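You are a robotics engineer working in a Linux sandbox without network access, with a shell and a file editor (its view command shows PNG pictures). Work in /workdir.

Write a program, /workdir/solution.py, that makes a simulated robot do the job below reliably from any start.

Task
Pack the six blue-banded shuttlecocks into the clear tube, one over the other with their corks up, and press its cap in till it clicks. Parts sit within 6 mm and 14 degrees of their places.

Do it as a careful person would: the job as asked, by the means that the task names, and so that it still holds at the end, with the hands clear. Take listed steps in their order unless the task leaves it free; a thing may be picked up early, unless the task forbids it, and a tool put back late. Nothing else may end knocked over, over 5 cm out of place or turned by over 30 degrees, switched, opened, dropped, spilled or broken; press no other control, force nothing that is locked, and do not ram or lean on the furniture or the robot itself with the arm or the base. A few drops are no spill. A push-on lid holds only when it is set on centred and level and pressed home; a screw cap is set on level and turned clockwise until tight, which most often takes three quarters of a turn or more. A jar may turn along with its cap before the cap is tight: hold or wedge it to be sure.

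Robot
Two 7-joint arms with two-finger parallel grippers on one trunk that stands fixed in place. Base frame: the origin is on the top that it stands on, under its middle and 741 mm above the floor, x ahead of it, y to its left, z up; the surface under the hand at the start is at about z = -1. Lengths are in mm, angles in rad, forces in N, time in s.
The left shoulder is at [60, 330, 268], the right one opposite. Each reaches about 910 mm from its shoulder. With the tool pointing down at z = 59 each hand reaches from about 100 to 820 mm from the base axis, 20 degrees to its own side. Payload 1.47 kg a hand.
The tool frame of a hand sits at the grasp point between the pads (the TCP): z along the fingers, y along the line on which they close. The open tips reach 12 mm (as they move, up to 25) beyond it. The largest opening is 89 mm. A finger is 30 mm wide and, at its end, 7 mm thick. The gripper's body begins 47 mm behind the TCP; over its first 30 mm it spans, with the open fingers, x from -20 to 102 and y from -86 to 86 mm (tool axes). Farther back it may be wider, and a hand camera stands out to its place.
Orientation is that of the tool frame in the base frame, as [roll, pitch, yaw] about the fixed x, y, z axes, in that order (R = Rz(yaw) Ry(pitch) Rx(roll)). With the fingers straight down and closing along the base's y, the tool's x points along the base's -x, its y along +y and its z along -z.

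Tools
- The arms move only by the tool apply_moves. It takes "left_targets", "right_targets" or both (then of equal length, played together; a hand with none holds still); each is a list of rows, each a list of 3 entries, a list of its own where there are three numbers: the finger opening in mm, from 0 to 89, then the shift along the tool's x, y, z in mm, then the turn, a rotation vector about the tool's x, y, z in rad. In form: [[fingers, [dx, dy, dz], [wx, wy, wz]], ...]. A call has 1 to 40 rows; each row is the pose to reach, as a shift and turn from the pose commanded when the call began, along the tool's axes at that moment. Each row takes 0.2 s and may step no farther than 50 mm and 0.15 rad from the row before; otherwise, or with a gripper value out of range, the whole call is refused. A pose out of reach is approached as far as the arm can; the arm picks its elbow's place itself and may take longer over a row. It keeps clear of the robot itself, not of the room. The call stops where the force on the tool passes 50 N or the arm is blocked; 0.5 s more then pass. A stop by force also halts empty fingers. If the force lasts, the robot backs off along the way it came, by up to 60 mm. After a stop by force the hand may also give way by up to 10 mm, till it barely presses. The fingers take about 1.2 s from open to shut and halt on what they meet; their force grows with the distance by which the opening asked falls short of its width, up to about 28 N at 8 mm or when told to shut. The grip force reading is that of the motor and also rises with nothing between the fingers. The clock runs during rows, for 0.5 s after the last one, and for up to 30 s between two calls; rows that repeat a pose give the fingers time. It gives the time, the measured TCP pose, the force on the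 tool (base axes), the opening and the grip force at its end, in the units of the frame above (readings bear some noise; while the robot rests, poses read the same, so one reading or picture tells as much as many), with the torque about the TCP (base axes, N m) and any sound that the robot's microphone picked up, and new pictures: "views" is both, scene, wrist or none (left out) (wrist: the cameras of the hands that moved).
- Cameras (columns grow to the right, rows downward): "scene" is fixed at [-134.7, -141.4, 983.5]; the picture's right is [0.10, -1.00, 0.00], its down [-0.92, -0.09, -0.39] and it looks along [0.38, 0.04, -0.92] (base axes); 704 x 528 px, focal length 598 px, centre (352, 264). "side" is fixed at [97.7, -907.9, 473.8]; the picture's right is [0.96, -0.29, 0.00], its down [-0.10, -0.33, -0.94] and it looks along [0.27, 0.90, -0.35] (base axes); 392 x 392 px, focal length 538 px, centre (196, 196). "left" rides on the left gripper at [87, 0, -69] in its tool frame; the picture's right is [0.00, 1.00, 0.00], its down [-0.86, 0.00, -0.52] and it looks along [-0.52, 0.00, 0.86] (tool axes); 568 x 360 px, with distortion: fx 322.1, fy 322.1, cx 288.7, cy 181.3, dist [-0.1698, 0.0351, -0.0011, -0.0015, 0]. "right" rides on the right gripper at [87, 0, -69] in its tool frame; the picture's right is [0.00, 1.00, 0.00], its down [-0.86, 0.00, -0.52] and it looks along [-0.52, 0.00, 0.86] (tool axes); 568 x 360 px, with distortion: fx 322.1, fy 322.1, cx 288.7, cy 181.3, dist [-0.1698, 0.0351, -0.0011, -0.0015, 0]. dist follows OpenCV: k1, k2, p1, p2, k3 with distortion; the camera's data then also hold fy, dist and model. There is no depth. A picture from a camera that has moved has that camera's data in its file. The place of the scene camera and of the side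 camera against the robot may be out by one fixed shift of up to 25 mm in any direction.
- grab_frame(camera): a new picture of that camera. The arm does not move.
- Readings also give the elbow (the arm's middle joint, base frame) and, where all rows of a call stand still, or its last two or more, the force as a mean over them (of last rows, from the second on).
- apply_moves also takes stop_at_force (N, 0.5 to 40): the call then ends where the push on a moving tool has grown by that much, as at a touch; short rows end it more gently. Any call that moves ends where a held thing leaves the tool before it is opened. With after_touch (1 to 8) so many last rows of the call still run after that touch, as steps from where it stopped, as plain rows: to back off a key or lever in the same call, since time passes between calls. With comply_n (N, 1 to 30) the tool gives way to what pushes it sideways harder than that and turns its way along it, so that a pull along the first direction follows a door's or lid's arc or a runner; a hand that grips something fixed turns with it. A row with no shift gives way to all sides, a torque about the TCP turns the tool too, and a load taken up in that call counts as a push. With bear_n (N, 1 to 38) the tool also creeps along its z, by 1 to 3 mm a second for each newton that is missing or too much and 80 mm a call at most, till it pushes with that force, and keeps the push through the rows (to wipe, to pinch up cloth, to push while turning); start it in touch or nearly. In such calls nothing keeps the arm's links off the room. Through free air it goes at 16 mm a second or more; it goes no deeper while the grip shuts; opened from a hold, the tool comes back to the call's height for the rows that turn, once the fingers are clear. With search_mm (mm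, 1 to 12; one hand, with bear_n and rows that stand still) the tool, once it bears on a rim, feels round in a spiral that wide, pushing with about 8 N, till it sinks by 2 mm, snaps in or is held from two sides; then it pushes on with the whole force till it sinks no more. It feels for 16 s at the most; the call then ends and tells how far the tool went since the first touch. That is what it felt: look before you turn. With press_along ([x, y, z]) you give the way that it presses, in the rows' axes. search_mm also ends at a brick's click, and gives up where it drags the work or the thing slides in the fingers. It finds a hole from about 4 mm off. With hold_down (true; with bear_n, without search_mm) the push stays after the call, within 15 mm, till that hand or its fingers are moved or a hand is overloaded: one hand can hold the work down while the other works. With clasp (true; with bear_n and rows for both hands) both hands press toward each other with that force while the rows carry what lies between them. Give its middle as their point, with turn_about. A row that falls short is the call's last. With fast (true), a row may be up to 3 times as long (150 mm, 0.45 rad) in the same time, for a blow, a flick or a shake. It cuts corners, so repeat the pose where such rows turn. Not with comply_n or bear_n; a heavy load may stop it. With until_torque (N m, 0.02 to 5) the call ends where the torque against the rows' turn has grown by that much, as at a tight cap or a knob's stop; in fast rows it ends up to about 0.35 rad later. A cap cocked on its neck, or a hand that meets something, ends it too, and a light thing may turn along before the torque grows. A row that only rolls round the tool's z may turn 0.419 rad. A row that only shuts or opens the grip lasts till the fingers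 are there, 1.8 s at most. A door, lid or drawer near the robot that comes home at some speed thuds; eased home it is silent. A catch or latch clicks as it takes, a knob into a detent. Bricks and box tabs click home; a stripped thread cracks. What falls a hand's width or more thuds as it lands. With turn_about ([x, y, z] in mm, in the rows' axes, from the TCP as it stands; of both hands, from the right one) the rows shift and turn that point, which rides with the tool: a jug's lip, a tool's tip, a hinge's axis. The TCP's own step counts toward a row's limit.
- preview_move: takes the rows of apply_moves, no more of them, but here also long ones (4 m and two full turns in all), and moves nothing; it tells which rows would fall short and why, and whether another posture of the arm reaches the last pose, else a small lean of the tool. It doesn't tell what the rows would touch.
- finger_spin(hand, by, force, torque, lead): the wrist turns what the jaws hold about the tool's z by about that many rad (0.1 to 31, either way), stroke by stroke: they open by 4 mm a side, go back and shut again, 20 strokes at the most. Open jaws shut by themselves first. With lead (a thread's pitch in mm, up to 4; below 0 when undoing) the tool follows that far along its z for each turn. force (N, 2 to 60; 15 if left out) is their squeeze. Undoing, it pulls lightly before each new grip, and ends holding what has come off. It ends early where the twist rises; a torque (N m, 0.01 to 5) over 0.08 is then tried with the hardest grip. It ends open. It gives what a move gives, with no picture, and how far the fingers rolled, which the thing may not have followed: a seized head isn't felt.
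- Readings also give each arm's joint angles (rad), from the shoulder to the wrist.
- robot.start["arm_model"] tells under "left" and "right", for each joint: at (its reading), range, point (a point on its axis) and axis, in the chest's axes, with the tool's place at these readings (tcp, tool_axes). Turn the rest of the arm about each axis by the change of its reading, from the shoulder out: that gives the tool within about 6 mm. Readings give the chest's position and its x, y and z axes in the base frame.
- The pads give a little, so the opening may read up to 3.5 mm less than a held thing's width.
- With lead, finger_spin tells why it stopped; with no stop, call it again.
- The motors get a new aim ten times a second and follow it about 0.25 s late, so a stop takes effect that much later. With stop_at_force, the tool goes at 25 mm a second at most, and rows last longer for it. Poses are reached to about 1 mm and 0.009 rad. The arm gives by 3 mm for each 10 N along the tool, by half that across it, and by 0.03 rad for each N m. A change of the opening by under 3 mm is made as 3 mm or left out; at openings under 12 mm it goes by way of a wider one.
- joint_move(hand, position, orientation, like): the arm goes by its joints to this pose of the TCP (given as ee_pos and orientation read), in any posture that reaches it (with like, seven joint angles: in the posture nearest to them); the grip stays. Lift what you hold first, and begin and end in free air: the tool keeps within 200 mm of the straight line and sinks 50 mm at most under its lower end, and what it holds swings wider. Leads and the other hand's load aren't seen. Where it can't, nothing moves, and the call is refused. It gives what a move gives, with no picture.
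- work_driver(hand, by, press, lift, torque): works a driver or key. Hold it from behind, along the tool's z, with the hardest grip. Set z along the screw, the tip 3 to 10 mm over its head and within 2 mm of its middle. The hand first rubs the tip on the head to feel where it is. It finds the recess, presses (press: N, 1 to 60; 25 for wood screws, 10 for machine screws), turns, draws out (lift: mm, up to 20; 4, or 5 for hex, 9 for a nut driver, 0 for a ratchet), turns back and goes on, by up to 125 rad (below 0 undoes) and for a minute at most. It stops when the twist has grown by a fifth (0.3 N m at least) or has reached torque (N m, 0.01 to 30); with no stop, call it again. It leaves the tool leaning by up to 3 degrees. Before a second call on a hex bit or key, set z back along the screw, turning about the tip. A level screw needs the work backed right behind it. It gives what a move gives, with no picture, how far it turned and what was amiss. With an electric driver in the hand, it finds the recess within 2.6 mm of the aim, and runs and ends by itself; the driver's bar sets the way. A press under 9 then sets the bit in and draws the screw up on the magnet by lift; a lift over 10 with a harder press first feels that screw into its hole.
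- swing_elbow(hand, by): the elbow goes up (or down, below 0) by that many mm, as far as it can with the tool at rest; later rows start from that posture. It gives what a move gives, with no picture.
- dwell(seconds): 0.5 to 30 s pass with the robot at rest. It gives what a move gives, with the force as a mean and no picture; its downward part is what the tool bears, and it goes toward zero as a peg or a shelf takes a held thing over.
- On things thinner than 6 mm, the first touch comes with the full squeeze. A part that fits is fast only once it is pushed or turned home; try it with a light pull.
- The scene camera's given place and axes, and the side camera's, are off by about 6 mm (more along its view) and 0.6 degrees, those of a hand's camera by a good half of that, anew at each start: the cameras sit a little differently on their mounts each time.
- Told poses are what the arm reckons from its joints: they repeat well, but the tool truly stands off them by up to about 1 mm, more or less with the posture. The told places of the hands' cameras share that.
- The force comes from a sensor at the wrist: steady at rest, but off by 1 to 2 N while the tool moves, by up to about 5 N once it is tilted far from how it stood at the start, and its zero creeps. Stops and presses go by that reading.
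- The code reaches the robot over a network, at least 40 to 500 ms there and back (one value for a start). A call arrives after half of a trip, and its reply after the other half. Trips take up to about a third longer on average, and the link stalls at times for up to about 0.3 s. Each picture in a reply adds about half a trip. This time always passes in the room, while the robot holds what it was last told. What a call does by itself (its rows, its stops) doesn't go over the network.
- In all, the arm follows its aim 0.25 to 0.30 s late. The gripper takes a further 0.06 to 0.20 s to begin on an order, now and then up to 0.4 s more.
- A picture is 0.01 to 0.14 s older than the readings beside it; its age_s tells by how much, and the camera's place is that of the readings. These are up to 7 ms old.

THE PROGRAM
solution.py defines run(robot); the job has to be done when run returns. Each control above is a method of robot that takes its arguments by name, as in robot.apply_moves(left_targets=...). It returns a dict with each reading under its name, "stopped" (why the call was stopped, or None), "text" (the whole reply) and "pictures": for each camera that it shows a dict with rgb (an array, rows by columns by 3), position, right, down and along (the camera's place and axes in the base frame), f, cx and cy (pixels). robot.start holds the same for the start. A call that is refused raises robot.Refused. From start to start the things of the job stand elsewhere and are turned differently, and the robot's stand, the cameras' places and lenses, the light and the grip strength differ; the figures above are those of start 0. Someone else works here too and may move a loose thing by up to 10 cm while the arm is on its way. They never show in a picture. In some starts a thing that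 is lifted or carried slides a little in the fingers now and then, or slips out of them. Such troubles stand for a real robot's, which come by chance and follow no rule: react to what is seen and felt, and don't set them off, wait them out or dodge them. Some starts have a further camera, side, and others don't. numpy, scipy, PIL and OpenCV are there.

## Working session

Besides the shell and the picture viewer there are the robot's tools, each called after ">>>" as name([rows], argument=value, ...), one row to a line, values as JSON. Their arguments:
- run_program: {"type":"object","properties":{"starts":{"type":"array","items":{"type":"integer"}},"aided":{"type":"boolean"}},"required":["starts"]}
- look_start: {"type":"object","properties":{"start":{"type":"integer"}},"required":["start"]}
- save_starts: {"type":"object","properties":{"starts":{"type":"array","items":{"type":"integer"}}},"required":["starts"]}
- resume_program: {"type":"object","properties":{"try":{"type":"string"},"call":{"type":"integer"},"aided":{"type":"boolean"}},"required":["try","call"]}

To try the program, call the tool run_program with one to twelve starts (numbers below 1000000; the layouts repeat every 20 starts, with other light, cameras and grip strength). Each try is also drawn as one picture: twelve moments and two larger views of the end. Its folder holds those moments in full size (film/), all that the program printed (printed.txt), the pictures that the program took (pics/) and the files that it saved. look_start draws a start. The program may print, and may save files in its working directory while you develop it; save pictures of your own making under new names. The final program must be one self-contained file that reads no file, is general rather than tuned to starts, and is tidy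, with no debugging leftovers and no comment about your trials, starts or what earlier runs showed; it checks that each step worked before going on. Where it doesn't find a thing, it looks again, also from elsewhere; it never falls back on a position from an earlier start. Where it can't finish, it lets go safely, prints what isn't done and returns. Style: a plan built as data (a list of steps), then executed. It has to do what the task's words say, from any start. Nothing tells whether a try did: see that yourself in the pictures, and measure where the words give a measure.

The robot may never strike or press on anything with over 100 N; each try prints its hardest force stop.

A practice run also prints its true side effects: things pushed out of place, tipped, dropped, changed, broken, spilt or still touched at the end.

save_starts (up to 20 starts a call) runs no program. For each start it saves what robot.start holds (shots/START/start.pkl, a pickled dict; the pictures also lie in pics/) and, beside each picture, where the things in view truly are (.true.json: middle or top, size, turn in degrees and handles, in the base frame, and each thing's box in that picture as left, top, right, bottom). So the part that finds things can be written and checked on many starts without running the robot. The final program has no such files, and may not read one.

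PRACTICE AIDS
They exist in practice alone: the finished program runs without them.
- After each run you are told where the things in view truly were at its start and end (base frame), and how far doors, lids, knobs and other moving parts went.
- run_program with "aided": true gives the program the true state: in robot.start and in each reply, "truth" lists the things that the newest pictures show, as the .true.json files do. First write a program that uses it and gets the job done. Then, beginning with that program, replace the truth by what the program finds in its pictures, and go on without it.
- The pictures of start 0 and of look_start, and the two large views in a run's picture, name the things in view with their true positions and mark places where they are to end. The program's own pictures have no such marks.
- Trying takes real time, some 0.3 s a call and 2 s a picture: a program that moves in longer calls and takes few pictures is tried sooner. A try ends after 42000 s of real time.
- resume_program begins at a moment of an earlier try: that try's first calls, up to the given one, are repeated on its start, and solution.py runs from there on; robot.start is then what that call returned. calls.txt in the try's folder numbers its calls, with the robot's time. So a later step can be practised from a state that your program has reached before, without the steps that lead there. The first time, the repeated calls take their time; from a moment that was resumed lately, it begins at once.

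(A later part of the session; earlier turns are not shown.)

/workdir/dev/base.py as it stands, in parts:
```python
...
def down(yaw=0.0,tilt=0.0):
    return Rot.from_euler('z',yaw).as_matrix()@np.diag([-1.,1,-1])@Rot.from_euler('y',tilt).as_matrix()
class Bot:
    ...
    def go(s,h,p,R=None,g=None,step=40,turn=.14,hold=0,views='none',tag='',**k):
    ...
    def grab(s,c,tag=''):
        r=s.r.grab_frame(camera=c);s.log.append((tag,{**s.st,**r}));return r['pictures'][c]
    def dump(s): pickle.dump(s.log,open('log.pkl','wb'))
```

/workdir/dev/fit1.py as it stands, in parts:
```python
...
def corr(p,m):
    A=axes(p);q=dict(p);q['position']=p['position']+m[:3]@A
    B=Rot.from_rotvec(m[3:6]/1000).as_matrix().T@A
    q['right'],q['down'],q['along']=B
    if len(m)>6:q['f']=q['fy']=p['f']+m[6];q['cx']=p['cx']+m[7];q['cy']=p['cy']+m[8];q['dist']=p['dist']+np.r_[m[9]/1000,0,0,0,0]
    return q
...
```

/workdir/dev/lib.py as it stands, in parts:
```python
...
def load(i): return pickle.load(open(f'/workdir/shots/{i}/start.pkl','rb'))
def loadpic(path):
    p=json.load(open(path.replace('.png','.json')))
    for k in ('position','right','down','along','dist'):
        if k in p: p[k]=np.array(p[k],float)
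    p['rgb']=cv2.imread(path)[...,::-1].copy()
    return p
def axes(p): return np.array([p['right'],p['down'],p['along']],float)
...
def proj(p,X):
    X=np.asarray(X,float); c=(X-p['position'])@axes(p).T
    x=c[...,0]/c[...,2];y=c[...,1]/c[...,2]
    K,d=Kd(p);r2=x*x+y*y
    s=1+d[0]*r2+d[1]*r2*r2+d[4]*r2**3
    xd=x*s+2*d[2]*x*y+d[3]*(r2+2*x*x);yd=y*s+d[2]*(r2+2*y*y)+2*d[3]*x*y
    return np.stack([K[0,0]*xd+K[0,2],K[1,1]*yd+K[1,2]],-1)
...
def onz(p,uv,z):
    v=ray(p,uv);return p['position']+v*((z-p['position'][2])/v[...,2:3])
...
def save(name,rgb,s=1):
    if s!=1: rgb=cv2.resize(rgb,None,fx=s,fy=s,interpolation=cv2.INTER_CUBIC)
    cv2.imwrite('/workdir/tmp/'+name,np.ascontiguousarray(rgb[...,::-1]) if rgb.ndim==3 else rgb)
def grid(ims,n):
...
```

View /workdir/tmp/a.png

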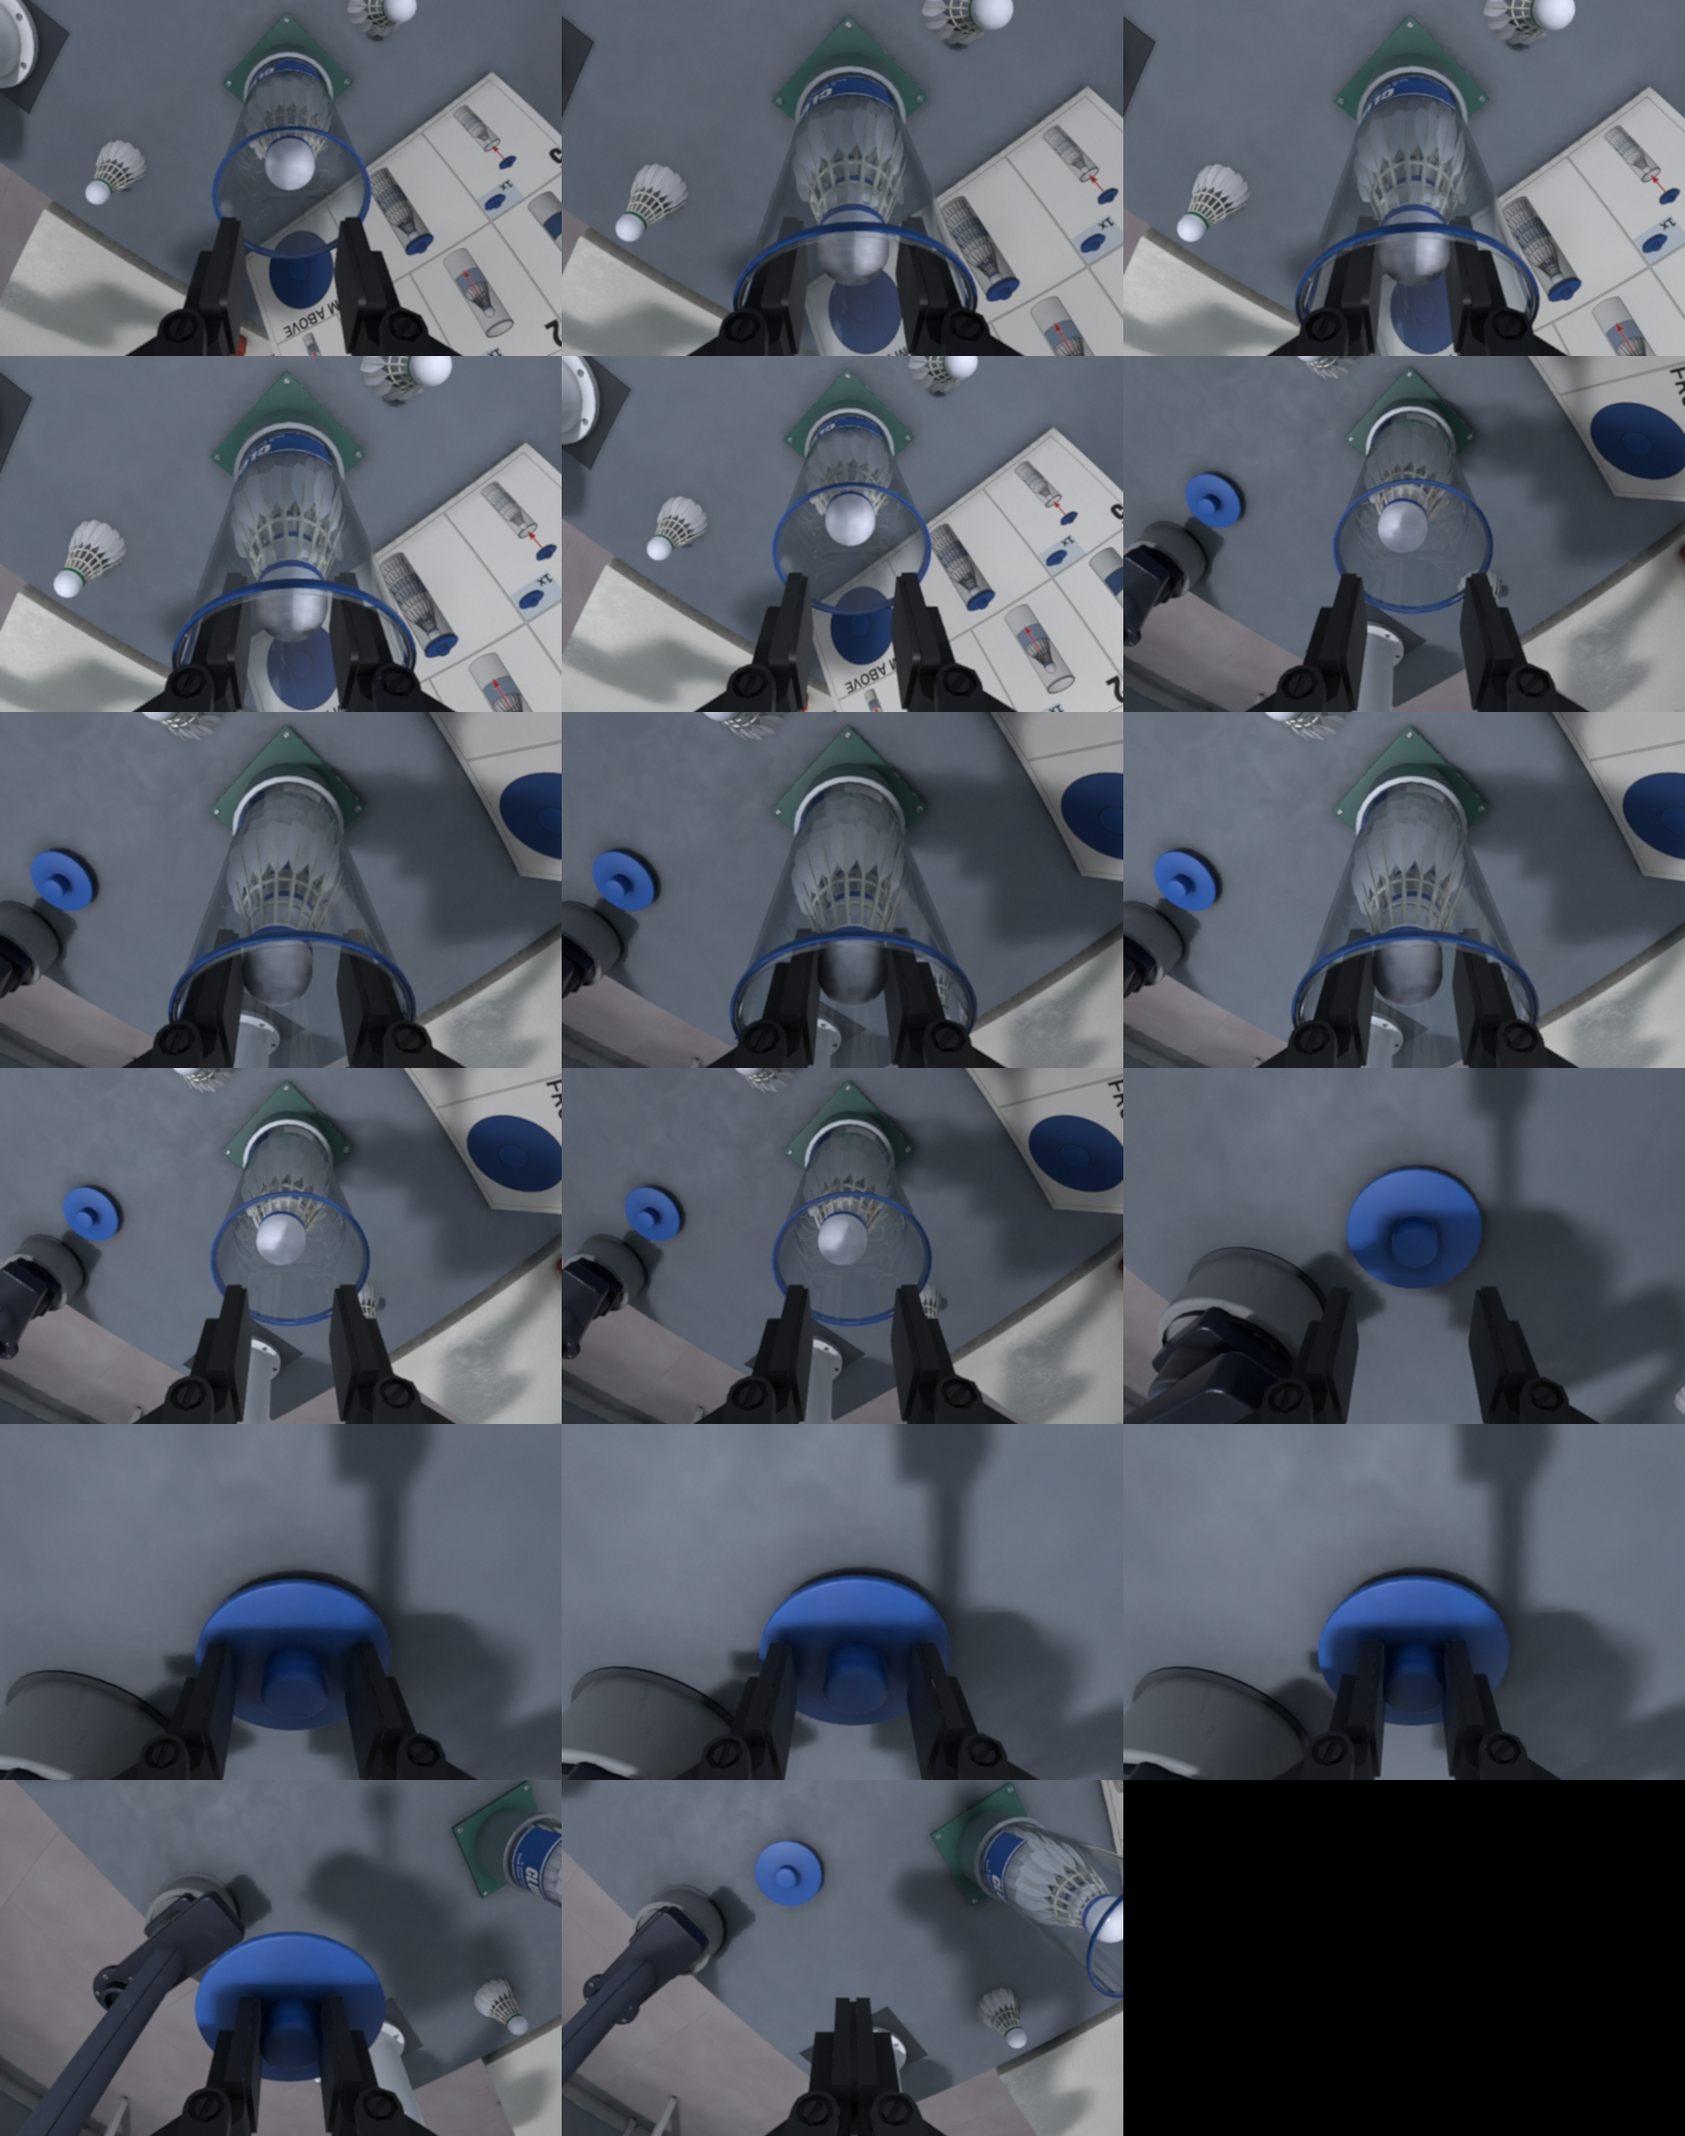

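View /workdir/tmp/b.png

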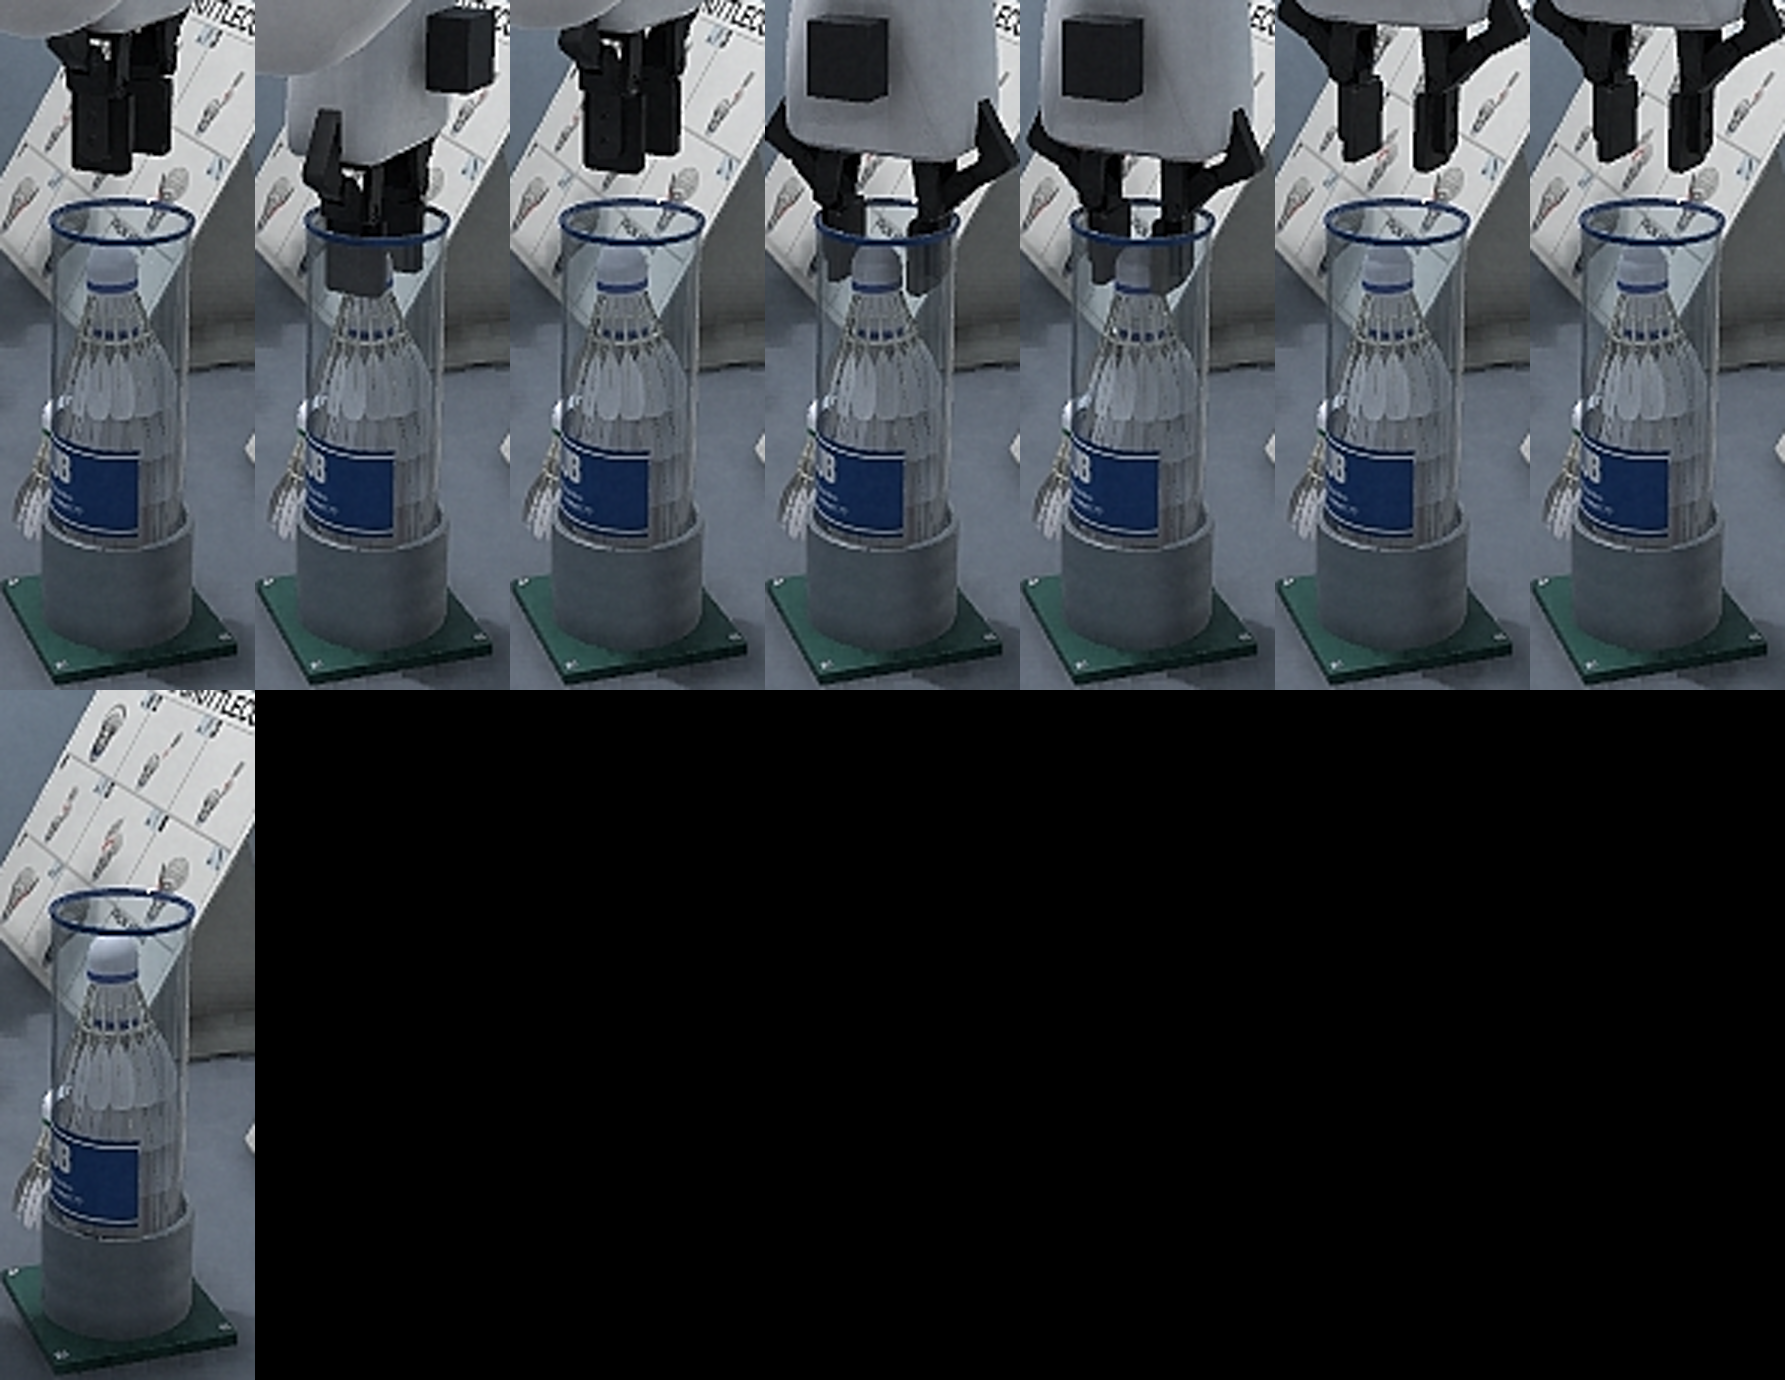

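```bash
cd /workdir && tail -3 runs/006_start0/calls.txt; cd dev; python3 -c "
from fit1 import *
x0=np.load('x0.npy')
p=corr(loadpic('../runs/006_start0/pics/136_right.png'),x0[:10])
print(onz(p,(798-568,1894-1800),9.5))
" ; cd ..; cat > dev/e4.py <<'E'
def run(robot):
  b=Bot(robot);h='right'
  try:
    T=[361.2,-137.9]
    p=b.grab(h);f=p['rgb'].astype(float);m=((f[...,2]-f[...,0])>70)[:160,150:300];v,u=np.nonzero(m)
    n=cv2.undistortPoints(np.array([[[u.mean()+150,v.mean()]]]),np.array([[p['f'],0,p['cx']],[0,p['f'],p['cy']],[0,0,1]]),np.array(p['dist']))[0,0]
    A=np.array([p['right'],p['down'],p['along']]);o=p['position']+np.array([-3.1,-1.5,3])@A;d=np.r_[n,1]@A
    C=list((o+d*(9.5-o[2])/d[2])[:2]);print(C)
    for yaw in(-.8,-2.37,-.8):
        b.go(h,T+[290],down(yaw),g=38)
        b.go(h,T+[226],step=10,stop_at_force=3,tag='in')
        b.go(h,None,g=22,tag='shut')
        b.go(h,T+[240],step=4,views='wrist',tag='up')
        b.go(h,T+[220],step=1,stop_at_force=1.5,views='wrist',tag='set')
        b.go(h,None,g=32,views='wrist',tag='open')
        b.go(h,T+[290],hold=2,views='wrist',tag='out');b.grab('side')
    b.go(h,C+[300],down(-2.2),g=45)
    b.go(h,C+[100],hold=2,views='wrist',tag='caphover')
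    b.go(h,C+[38],step=15,views='wrist',tag='caplow')
    b.go(h,None,g=0,views='wrist',tag='capshut')
    b.go(h,C+[300],views='wrist',tag='caplift');b.grab('side')
    b.go(h,T+[290],hold=2,views='wrist',tag='capover');b.grab('side')
    b.go(h,T+[250],step=2,stop_at_force=3,views='wrist',tag='capon');b.grab('side')
    for f in(8,15,22,30,38):
        b.go(h,None,hold=6,bear_n=f,views='wrist',tag='press')
    b.go(h,None,g=40,views='wrist',tag='open')
    b.go(h,T+[310],hold=2,views='wrist',tag='done');b.grab('side')
  finally:
    b.dump()
E
cat dev/base.py dev/e4.py > solution.py
```

```text
109 178.3 s apply_moves
110 179.4 s apply_moves
111 179.6 s grab_frame
[157.3  -29.01   9.5 ]
```

>>> resume_program(try="006_start0", call=111, aided=true)

```text
start 0: the program ran to its end; ended at 244 s after 43 calls; force stops 2, the hardest at 79 N; side effects: none; picture: runs/007_start0/film.png
truly, at the start (base frame, mm): 
truly, at the end (base frame, mm): 
79 N', 'stopped in row 5 (right hand): the force on the tool passed its limit at 63 N (the readings are from after the stop); the commanded pose is now the measured one']
capshut ->[ 325.9 -187.6  163.2] 225.4 e [-0.2  0.2  0.7] [-4. 11. -4.] F [0.2, -0.2, 3.1] w 0.0 14.7 q [ 1.1 -0.9 -0.7  2.9 -0.7  0.8 -0. ]  ['stops so far: 2, the hardest at 79 N']
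caplift ->[ 298.7 -201.2  300. ] 226.8 e [-0.2  2.1 -0.9] [-7. 11. -3.] F [-0.1, -0.1, 0.3] w 0.0 14.6 q [ 1.1 -1.1 -0.4  2.6 -0.4  1.3 -0. ]  ['stops so far: 2, the hardest at 79 N']
capover ->[ 361.2 -137.9  290. ] 228.5 e [ 0.5  1.2 -1.7] [-11.   8.  -2.] F [-0.2, 0.0, 0.4] w 0.0 14.4 q [ 1.2 -0.8 -0.5  2.5 -0.4  1.1 -0. ]  ['stops so far: 2, the hardest at 79 N']
capon ->[ 361.2 -137.9  250. ] 230.5 e [ 0.9  1.9 31.6] [-10.  10.  -3.] F [-0.4, 0.1, 0.9] w 0.0 14.9 q [ 1.2 -0.8 -0.6  2.5 -0.4  1.1 -0. ] stopped in row 6 (right hand): the force on the tool changed by as much as was asked; the commanded pose now lies on the row's line, as far along as the tool got ['stops so far: 2, the hardest at 79 N', "stopped in row 6 (right hand): the force on the tool changed by as much as was asked; the commanded pose now lies on the row's line, as far along as the tool got"]
press ->[ 362.1 -136.   281.6] 232.6 e [ 1.   0.6 -0.4] [ 3. -4. -1.] F [-1.1, -0.5, 8.7] w 0.0 15.1 q [ 1.2 -0.8 -0.6  2.5 -0.4  1.  -0. ]  ['stops so far: 2, the hardest at 79 N']
press ->[ 363.1 -135.4  281.2] 234.6 e [1.1 1.1 0.2] [ 2. -1.  0.] F [-2.6, -1.7, 14.9] w 0.0 14.9 q [ 1.2 -0.7 -0.6  2.5 -0.4  1.  -0. ]  ['stops so far: 2, the hardest at 79 N']
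press ->[ 364.2 -134.3  281.4] 236.6 e [0.8 1.  0.2] [ 2. -1. -0.] F [-4.5, -3.5, 21.2] w 0.0 14.3 q [ 1.2 -0.7 -0.6  2.5 -0.4  1.  -0. ]  ['stops so far: 2, the hardest at 79 N']
press ->[ 365.  -133.3  281.6] 238.6 e [ 0.9  0.1 -0.2] [-1.  3.  1.] F [-9.0, -6.6, 28.4] w 0.0 21.9 q [ 1.2 -0.7 -0.6  2.5 -0.4  1.  -0. ]  ['stops so far: 2, the hardest at 79 N']
press ->[ 365.9 -133.2  281.4] 240.6 e [ 0.3  0.1 -0.1] [0. 0. 0.] F [-11.9, -8.6, 35.2] w 0.0 21.6 q [ 1.2 -0.7 -0.6  2.5 -0.4  1.  -0. ]  ['stops so far: 2, the hardest at 79 N']
open ->[ 366.2 -133.1  281.3] 242.8 e [0.1 0.  0.1] [-1.  2.  0.] F [-0.3, 0.1, 0.4] w 40.0 0.1 q [ 1.2 -0.7 -0.6  2.5 -0.4  1.  -0. ]  ['stops so far: 2, the hardest at 79 N']
done ->[ 361.2 -137.9  310. ] 244.0 e [  0.5   0.8 -21.5] [-1.  2.  0.] F [-0.3, 0.1, 0.3] w 40.0 0.1 q [ 1.2 -0.8 -0.5  2.5 -0.4  1.1 -0. ]  ['stops so far: 2, the hardest at 79 N']
```

```bash
cd /workdir && cut -c1-210 runs/007_start0/printed.txt | head -26; cd dev; python3 -c "
from lib import *
L=pickle.load(open('../runs/007_start0/log.pkl','rb'))
R=[(t,d['pictures']['right']['rgb']) for t,d in L if 'right' in d['pictures']]
save('a.png',grid([a for t,a in R if t in('','out','caphover','done')],3))
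"
```

```text
[np.float64(298.6615975060346), np.float64(-201.19117912074785)]
 ->[ 361.2 -137.9  290. ] 183.6 e [-0.5 -0.1 -0.2] [ 5.  2. -1.] F [0.1, -0.3, 0.3] w 38.4 0.0 q [ 1.8 -0.8 -0.9  2.2 -0.6  1.5 -1.2]  
in ->[ 361.2 -137.9  226. ] 185.6 e [-0.4  0.6 38. ] [ 3.  2. -3.] F [-0.1, -0.4, 1.2] w 38.4 0.0 q [ 1.8 -0.8 -0.9  2.3 -0.6  1.4 -1.2] stopped in row 4 (right hand): the force on the tool changed by as much a
shut ->[ 360.8 -137.3  264. ] 187.2 e [ 0.4 -0.4  0.8] [ 1. -2. -0.] F [-0.3, 0.3, 2.9] w 23.6 18.4 q [ 1.8 -0.8 -0.9  2.3 -0.6  1.4 -1.2]  
up ->[ 361.2 -137.9  240. ] 189.2 e [ 3.4  1.6 23.1] [ 8. -4. -4.] F [-4.3, -7.8, 45.4] w 24.0 18.6 q [ 1.8 -0.8 -0.9  2.3 -0.6  1.4 -1.2]  ['heard: snap']
set ->[ 361.2 -137.9  220. ] 189.9 e [ 2.8  1.4 44. ] [ 3.  1. -6.] F [-1.9, -1.1, 4.7] w 24.0 18.6 q [ 1.8 -0.8 -0.9  2.3 -0.6  1.4 -1.2] stopped in row 1 (right hand): the force on the tool changed by as much
open ->[ 364.  -136.5  264. ] 191.4 e [-0.1 -0.2 -0.2] [-1.  1.  0.] F [-0.2, -0.1, 0.2] w 31.6 0.0 q [ 1.8 -0.8 -0.9  2.3 -0.6  1.4 -1.2]  
out ->[ 361.2 -137.9  290. ] 192.6 e [ 0.  -0.4 -1.2] [ 9. -5.  1.] F [0.0, -0.4, 0.2] w 31.6 0.0 q [ 1.8 -0.8 -0.9  2.2 -0.6  1.5 -1.2]  
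 ->[ 361.2 -137.9  290. ] 195.7 e [ 0.2  0.1 -0.9] [ 4. -9.  5.] F [0.1, -0.3, 0.2] w 37.6 0.0 q [ 1.4 -0.6 -0.7  2.3 -0.3  1.3  0.1]  
in ->[ 361.2 -137.9  226. ] 197.7 e [ 0.1  0.5 37. ] [ 1. -6. -2.] F [-0.1, -0.4, 1.5] w 37.6 0.0 q [ 1.4 -0.6 -0.7  2.3 -0.4  1.3  0.1] stopped in row 4 (right hand): the force on the tool changed by as much a
shut ->[ 361.3 -137.4  263. ] 199.5 e [ 0.5 -0.5  0.8] [ 4.  1. -1.] F [-0.2, -0.2, 2.7] w 23.6 17.0 q [ 1.4 -0.6 -0.7  2.3 -0.4  1.3  0.1]  
up ->[ 361.2 -137.9  240. ] 201.3 e [ 4.3  1.6 23.3] [15. -5. -2.] F [-4.9, -7.9, 43.9] w 23.6 18.1 q [ 1.4 -0.5 -0.7  2.3 -0.4  1.3  0.1]  
set ->[ 361.2 -137.9  220. ] 202.5 e [ 3.7  0.8 44.1] [9. 4. 0.] F [-2.8, -1.4, 5.0] w 23.6 18.0 q [ 1.4 -0.5 -0.7  2.3 -0.3  1.3  0.1] stopped in row 3 (right hand): the force on the tool changed by as much as
open ->[ 364.9 -137.1  264.1] 204.5 e [-0.3 -0.4 -0.1] [-3.  3. -1.] F [-0.1, -0.1, 0.1] w 31.6 0.0 q [ 1.4 -0.5 -0.7  2.3 -0.3  1.3  0.1]  
out ->[ 361.2 -137.9  290. ] 205.8 e [ 0.7  0.3 -1.3] [ 5. -6. -0.] F [0.0, 0.0, 0.0] w 31.6 0.0 q [ 1.4 -0.6 -0.7  2.3 -0.3  1.3  0.1]  
 ->[ 361.2 -137.9  290. ] 208.9 e [ 1.   0.6 -1.5] [ 3. -6.  0.] F [0.0, 0.0, 0.1] w 37.6 0.1 q [ 1.8 -0.8 -0.9  2.2 -0.6  1.5 -1.2]  
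in ->[ 361.2 -137.9  226. ] 210.9 e [ 1.2  1.  37. ] [ 3. -6. -3.] F [-0.4, 0.1, 1.0] w 37.6 0.4 q [ 1.8 -0.8 -0.9  2.3 -0.6  1.4 -1.2] stopped in row 4 (right hand): the force on the tool changed by as much as
shut ->[ 362.4 -136.9  263. ] 212.3 e [0.1 0.3 1.5] [1. 1. 0.] F [-1.1, -0.7, 4.7] w 23.6 17.3 q [ 1.8 -0.8 -0.9  2.3 -0.6  1.4 -1.2]  
up ->[ 361.2 -137.9  240. ] 214.1 e [ 3.4  1.6 23.4] [ 9. -1. -4.] F [-3.5, -7.7, 43.9] w 24.0 17.6 q [ 1.8 -0.8 -0.9  2.3 -0.6  1.4 -1.2]  
set ->[ 361.2 -137.9  220. ] 215.1 e [ 2.9  1.  43.8] [ 3.  4. -4.] F [-2.2, -1.7, 4.6] w 23.6 18.0 q [ 1.7 -0.8 -0.9  2.3 -0.6  1.4 -1.2] stopped in row 2 (right hand): the force on the tool changed by as much
open ->[ 364.1 -136.9  263.8] 216.7 e [-0.2 -0.1 -0.1] [-1.  1.  0.] F [-0.1, -0.3, 0.1] w 31.6 0.1 q [ 1.7 -0.8 -0.9  2.3 -0.6  1.4 -1.2]  
out ->[ 361.2 -137.9  290. ] 217.9 e [ 0.2  0.8 -0.7] [-0. -7. -0.] F [-0.1, 0.0, 0.2] w 31.6 0.0 q [ 1.7 -0.8 -0.9  2.2 -0.6  1.5 -1.2]  
 ->[ 298.7 -201.2  300. ] 220.6 e [ 0.4  0.6 -1.2] [ 7. -9. -1.] F [0.0, 0.1, 0.2] w 44.8 0.1 q [ 1.2 -0.9 -0.5  2.4 -0.4  1.5 -0. ]  
caphover ->[ 298.7 -201.2  100. ] 222.3 e [16.7 11.2 73.4] [ 115. -133.    8.] F [0.1, -0.1, -0.3] w 44.8 0.0 q [ 1.1 -0.9 -0.6  2.8 -0.6  1.  -0. ] stopped in row 6 (right hand): the force on the tool passed i
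caplow ->[ 298.7 -201.2   38. ] 223.8 e [ 27.2  13.6 125.2] [ 73. -88.   4.] F [0.1, 0.3, 2.3] w 44.8 0.1 q [ 1.1 -0.9 -0.7  2.9 -0.7  0.8 -0. ] stopped in row 5 (right hand): the force on the tool passed its l
capshut ->[ 325.9 -187.6  163.2] 225.4 e [-0.2  0.2  0.7] [-4. 11. -4.] F [0.2, -0.2, 3.1] w 0.0 14.7 q [ 1.1 -0.9 -0.7  2.9 -0.7  0.8 -0. ]  ['stops so far: 2, the hardest at 79 N']
```

View /workdir/tmp/a.png

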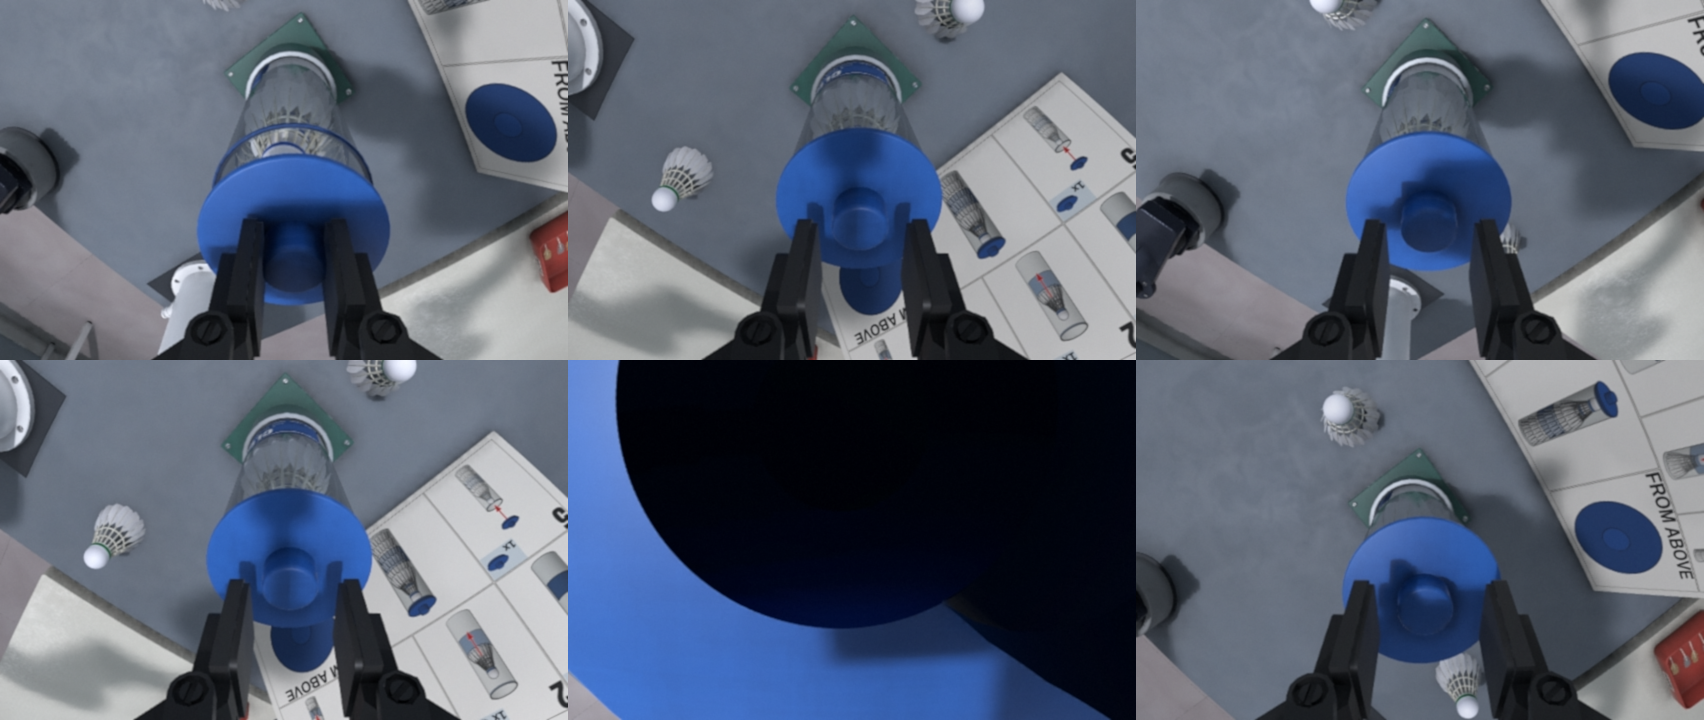

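```bash
cd /workdir/dev; python3 -c "import torch" 2>&1 | tail -1; cat > fit4.py <<'E'
from fit1 import *
L=pickle.load(open('../runs/004_start0/log.pkl','rb'))
x0=np.load('x0.npy')
D=[d for t,d in L if 'right' in d['pictures']]
def intool(d,h,m):
    p=corr(d['pictures'][h],m);R=Rot.from_euler('xyz',d[h+'_orientation']).as_matrix()
    q=dict(p);q['position']=R.T@(p['position']-d[h+'_ee_pos']);q['right'],q['down'],q['along']=axes(p)@R
    return q
if __name__=='__main__':
  ims=[]
  for i,tip in((1,12),(11,22.3),(7,24.3),(9,24.5)):
    d=D[i];p=intool(d,'right',x0[:10]);w=d['right_gripper_width']/2
    a=(255*(p['rgb']/255.)**.5).astype(np.uint8);a=cv2.resize(a,None,fx=3,fy=3,interpolation=cv2.INTER_CUBIC)
    for s in(1,-1):
        for e in([(15,w+7,tip-30),(15,w+7,tip),(15,w,tip),(-15,w,tip),(-15,w,tip-30)],):
            uv=proj(p,np.array(e)*[1,s,1])*3+1
            cv2.polylines(a,[uv.round().astype(np.int32)],False,(255,0,0),1)
    ims.append(a[600:])
  save('a.png',grid(ims[:3],1))
E
python3 fit4.py
```

```text
ModuleNotFoundError: No module named 'torch'
```

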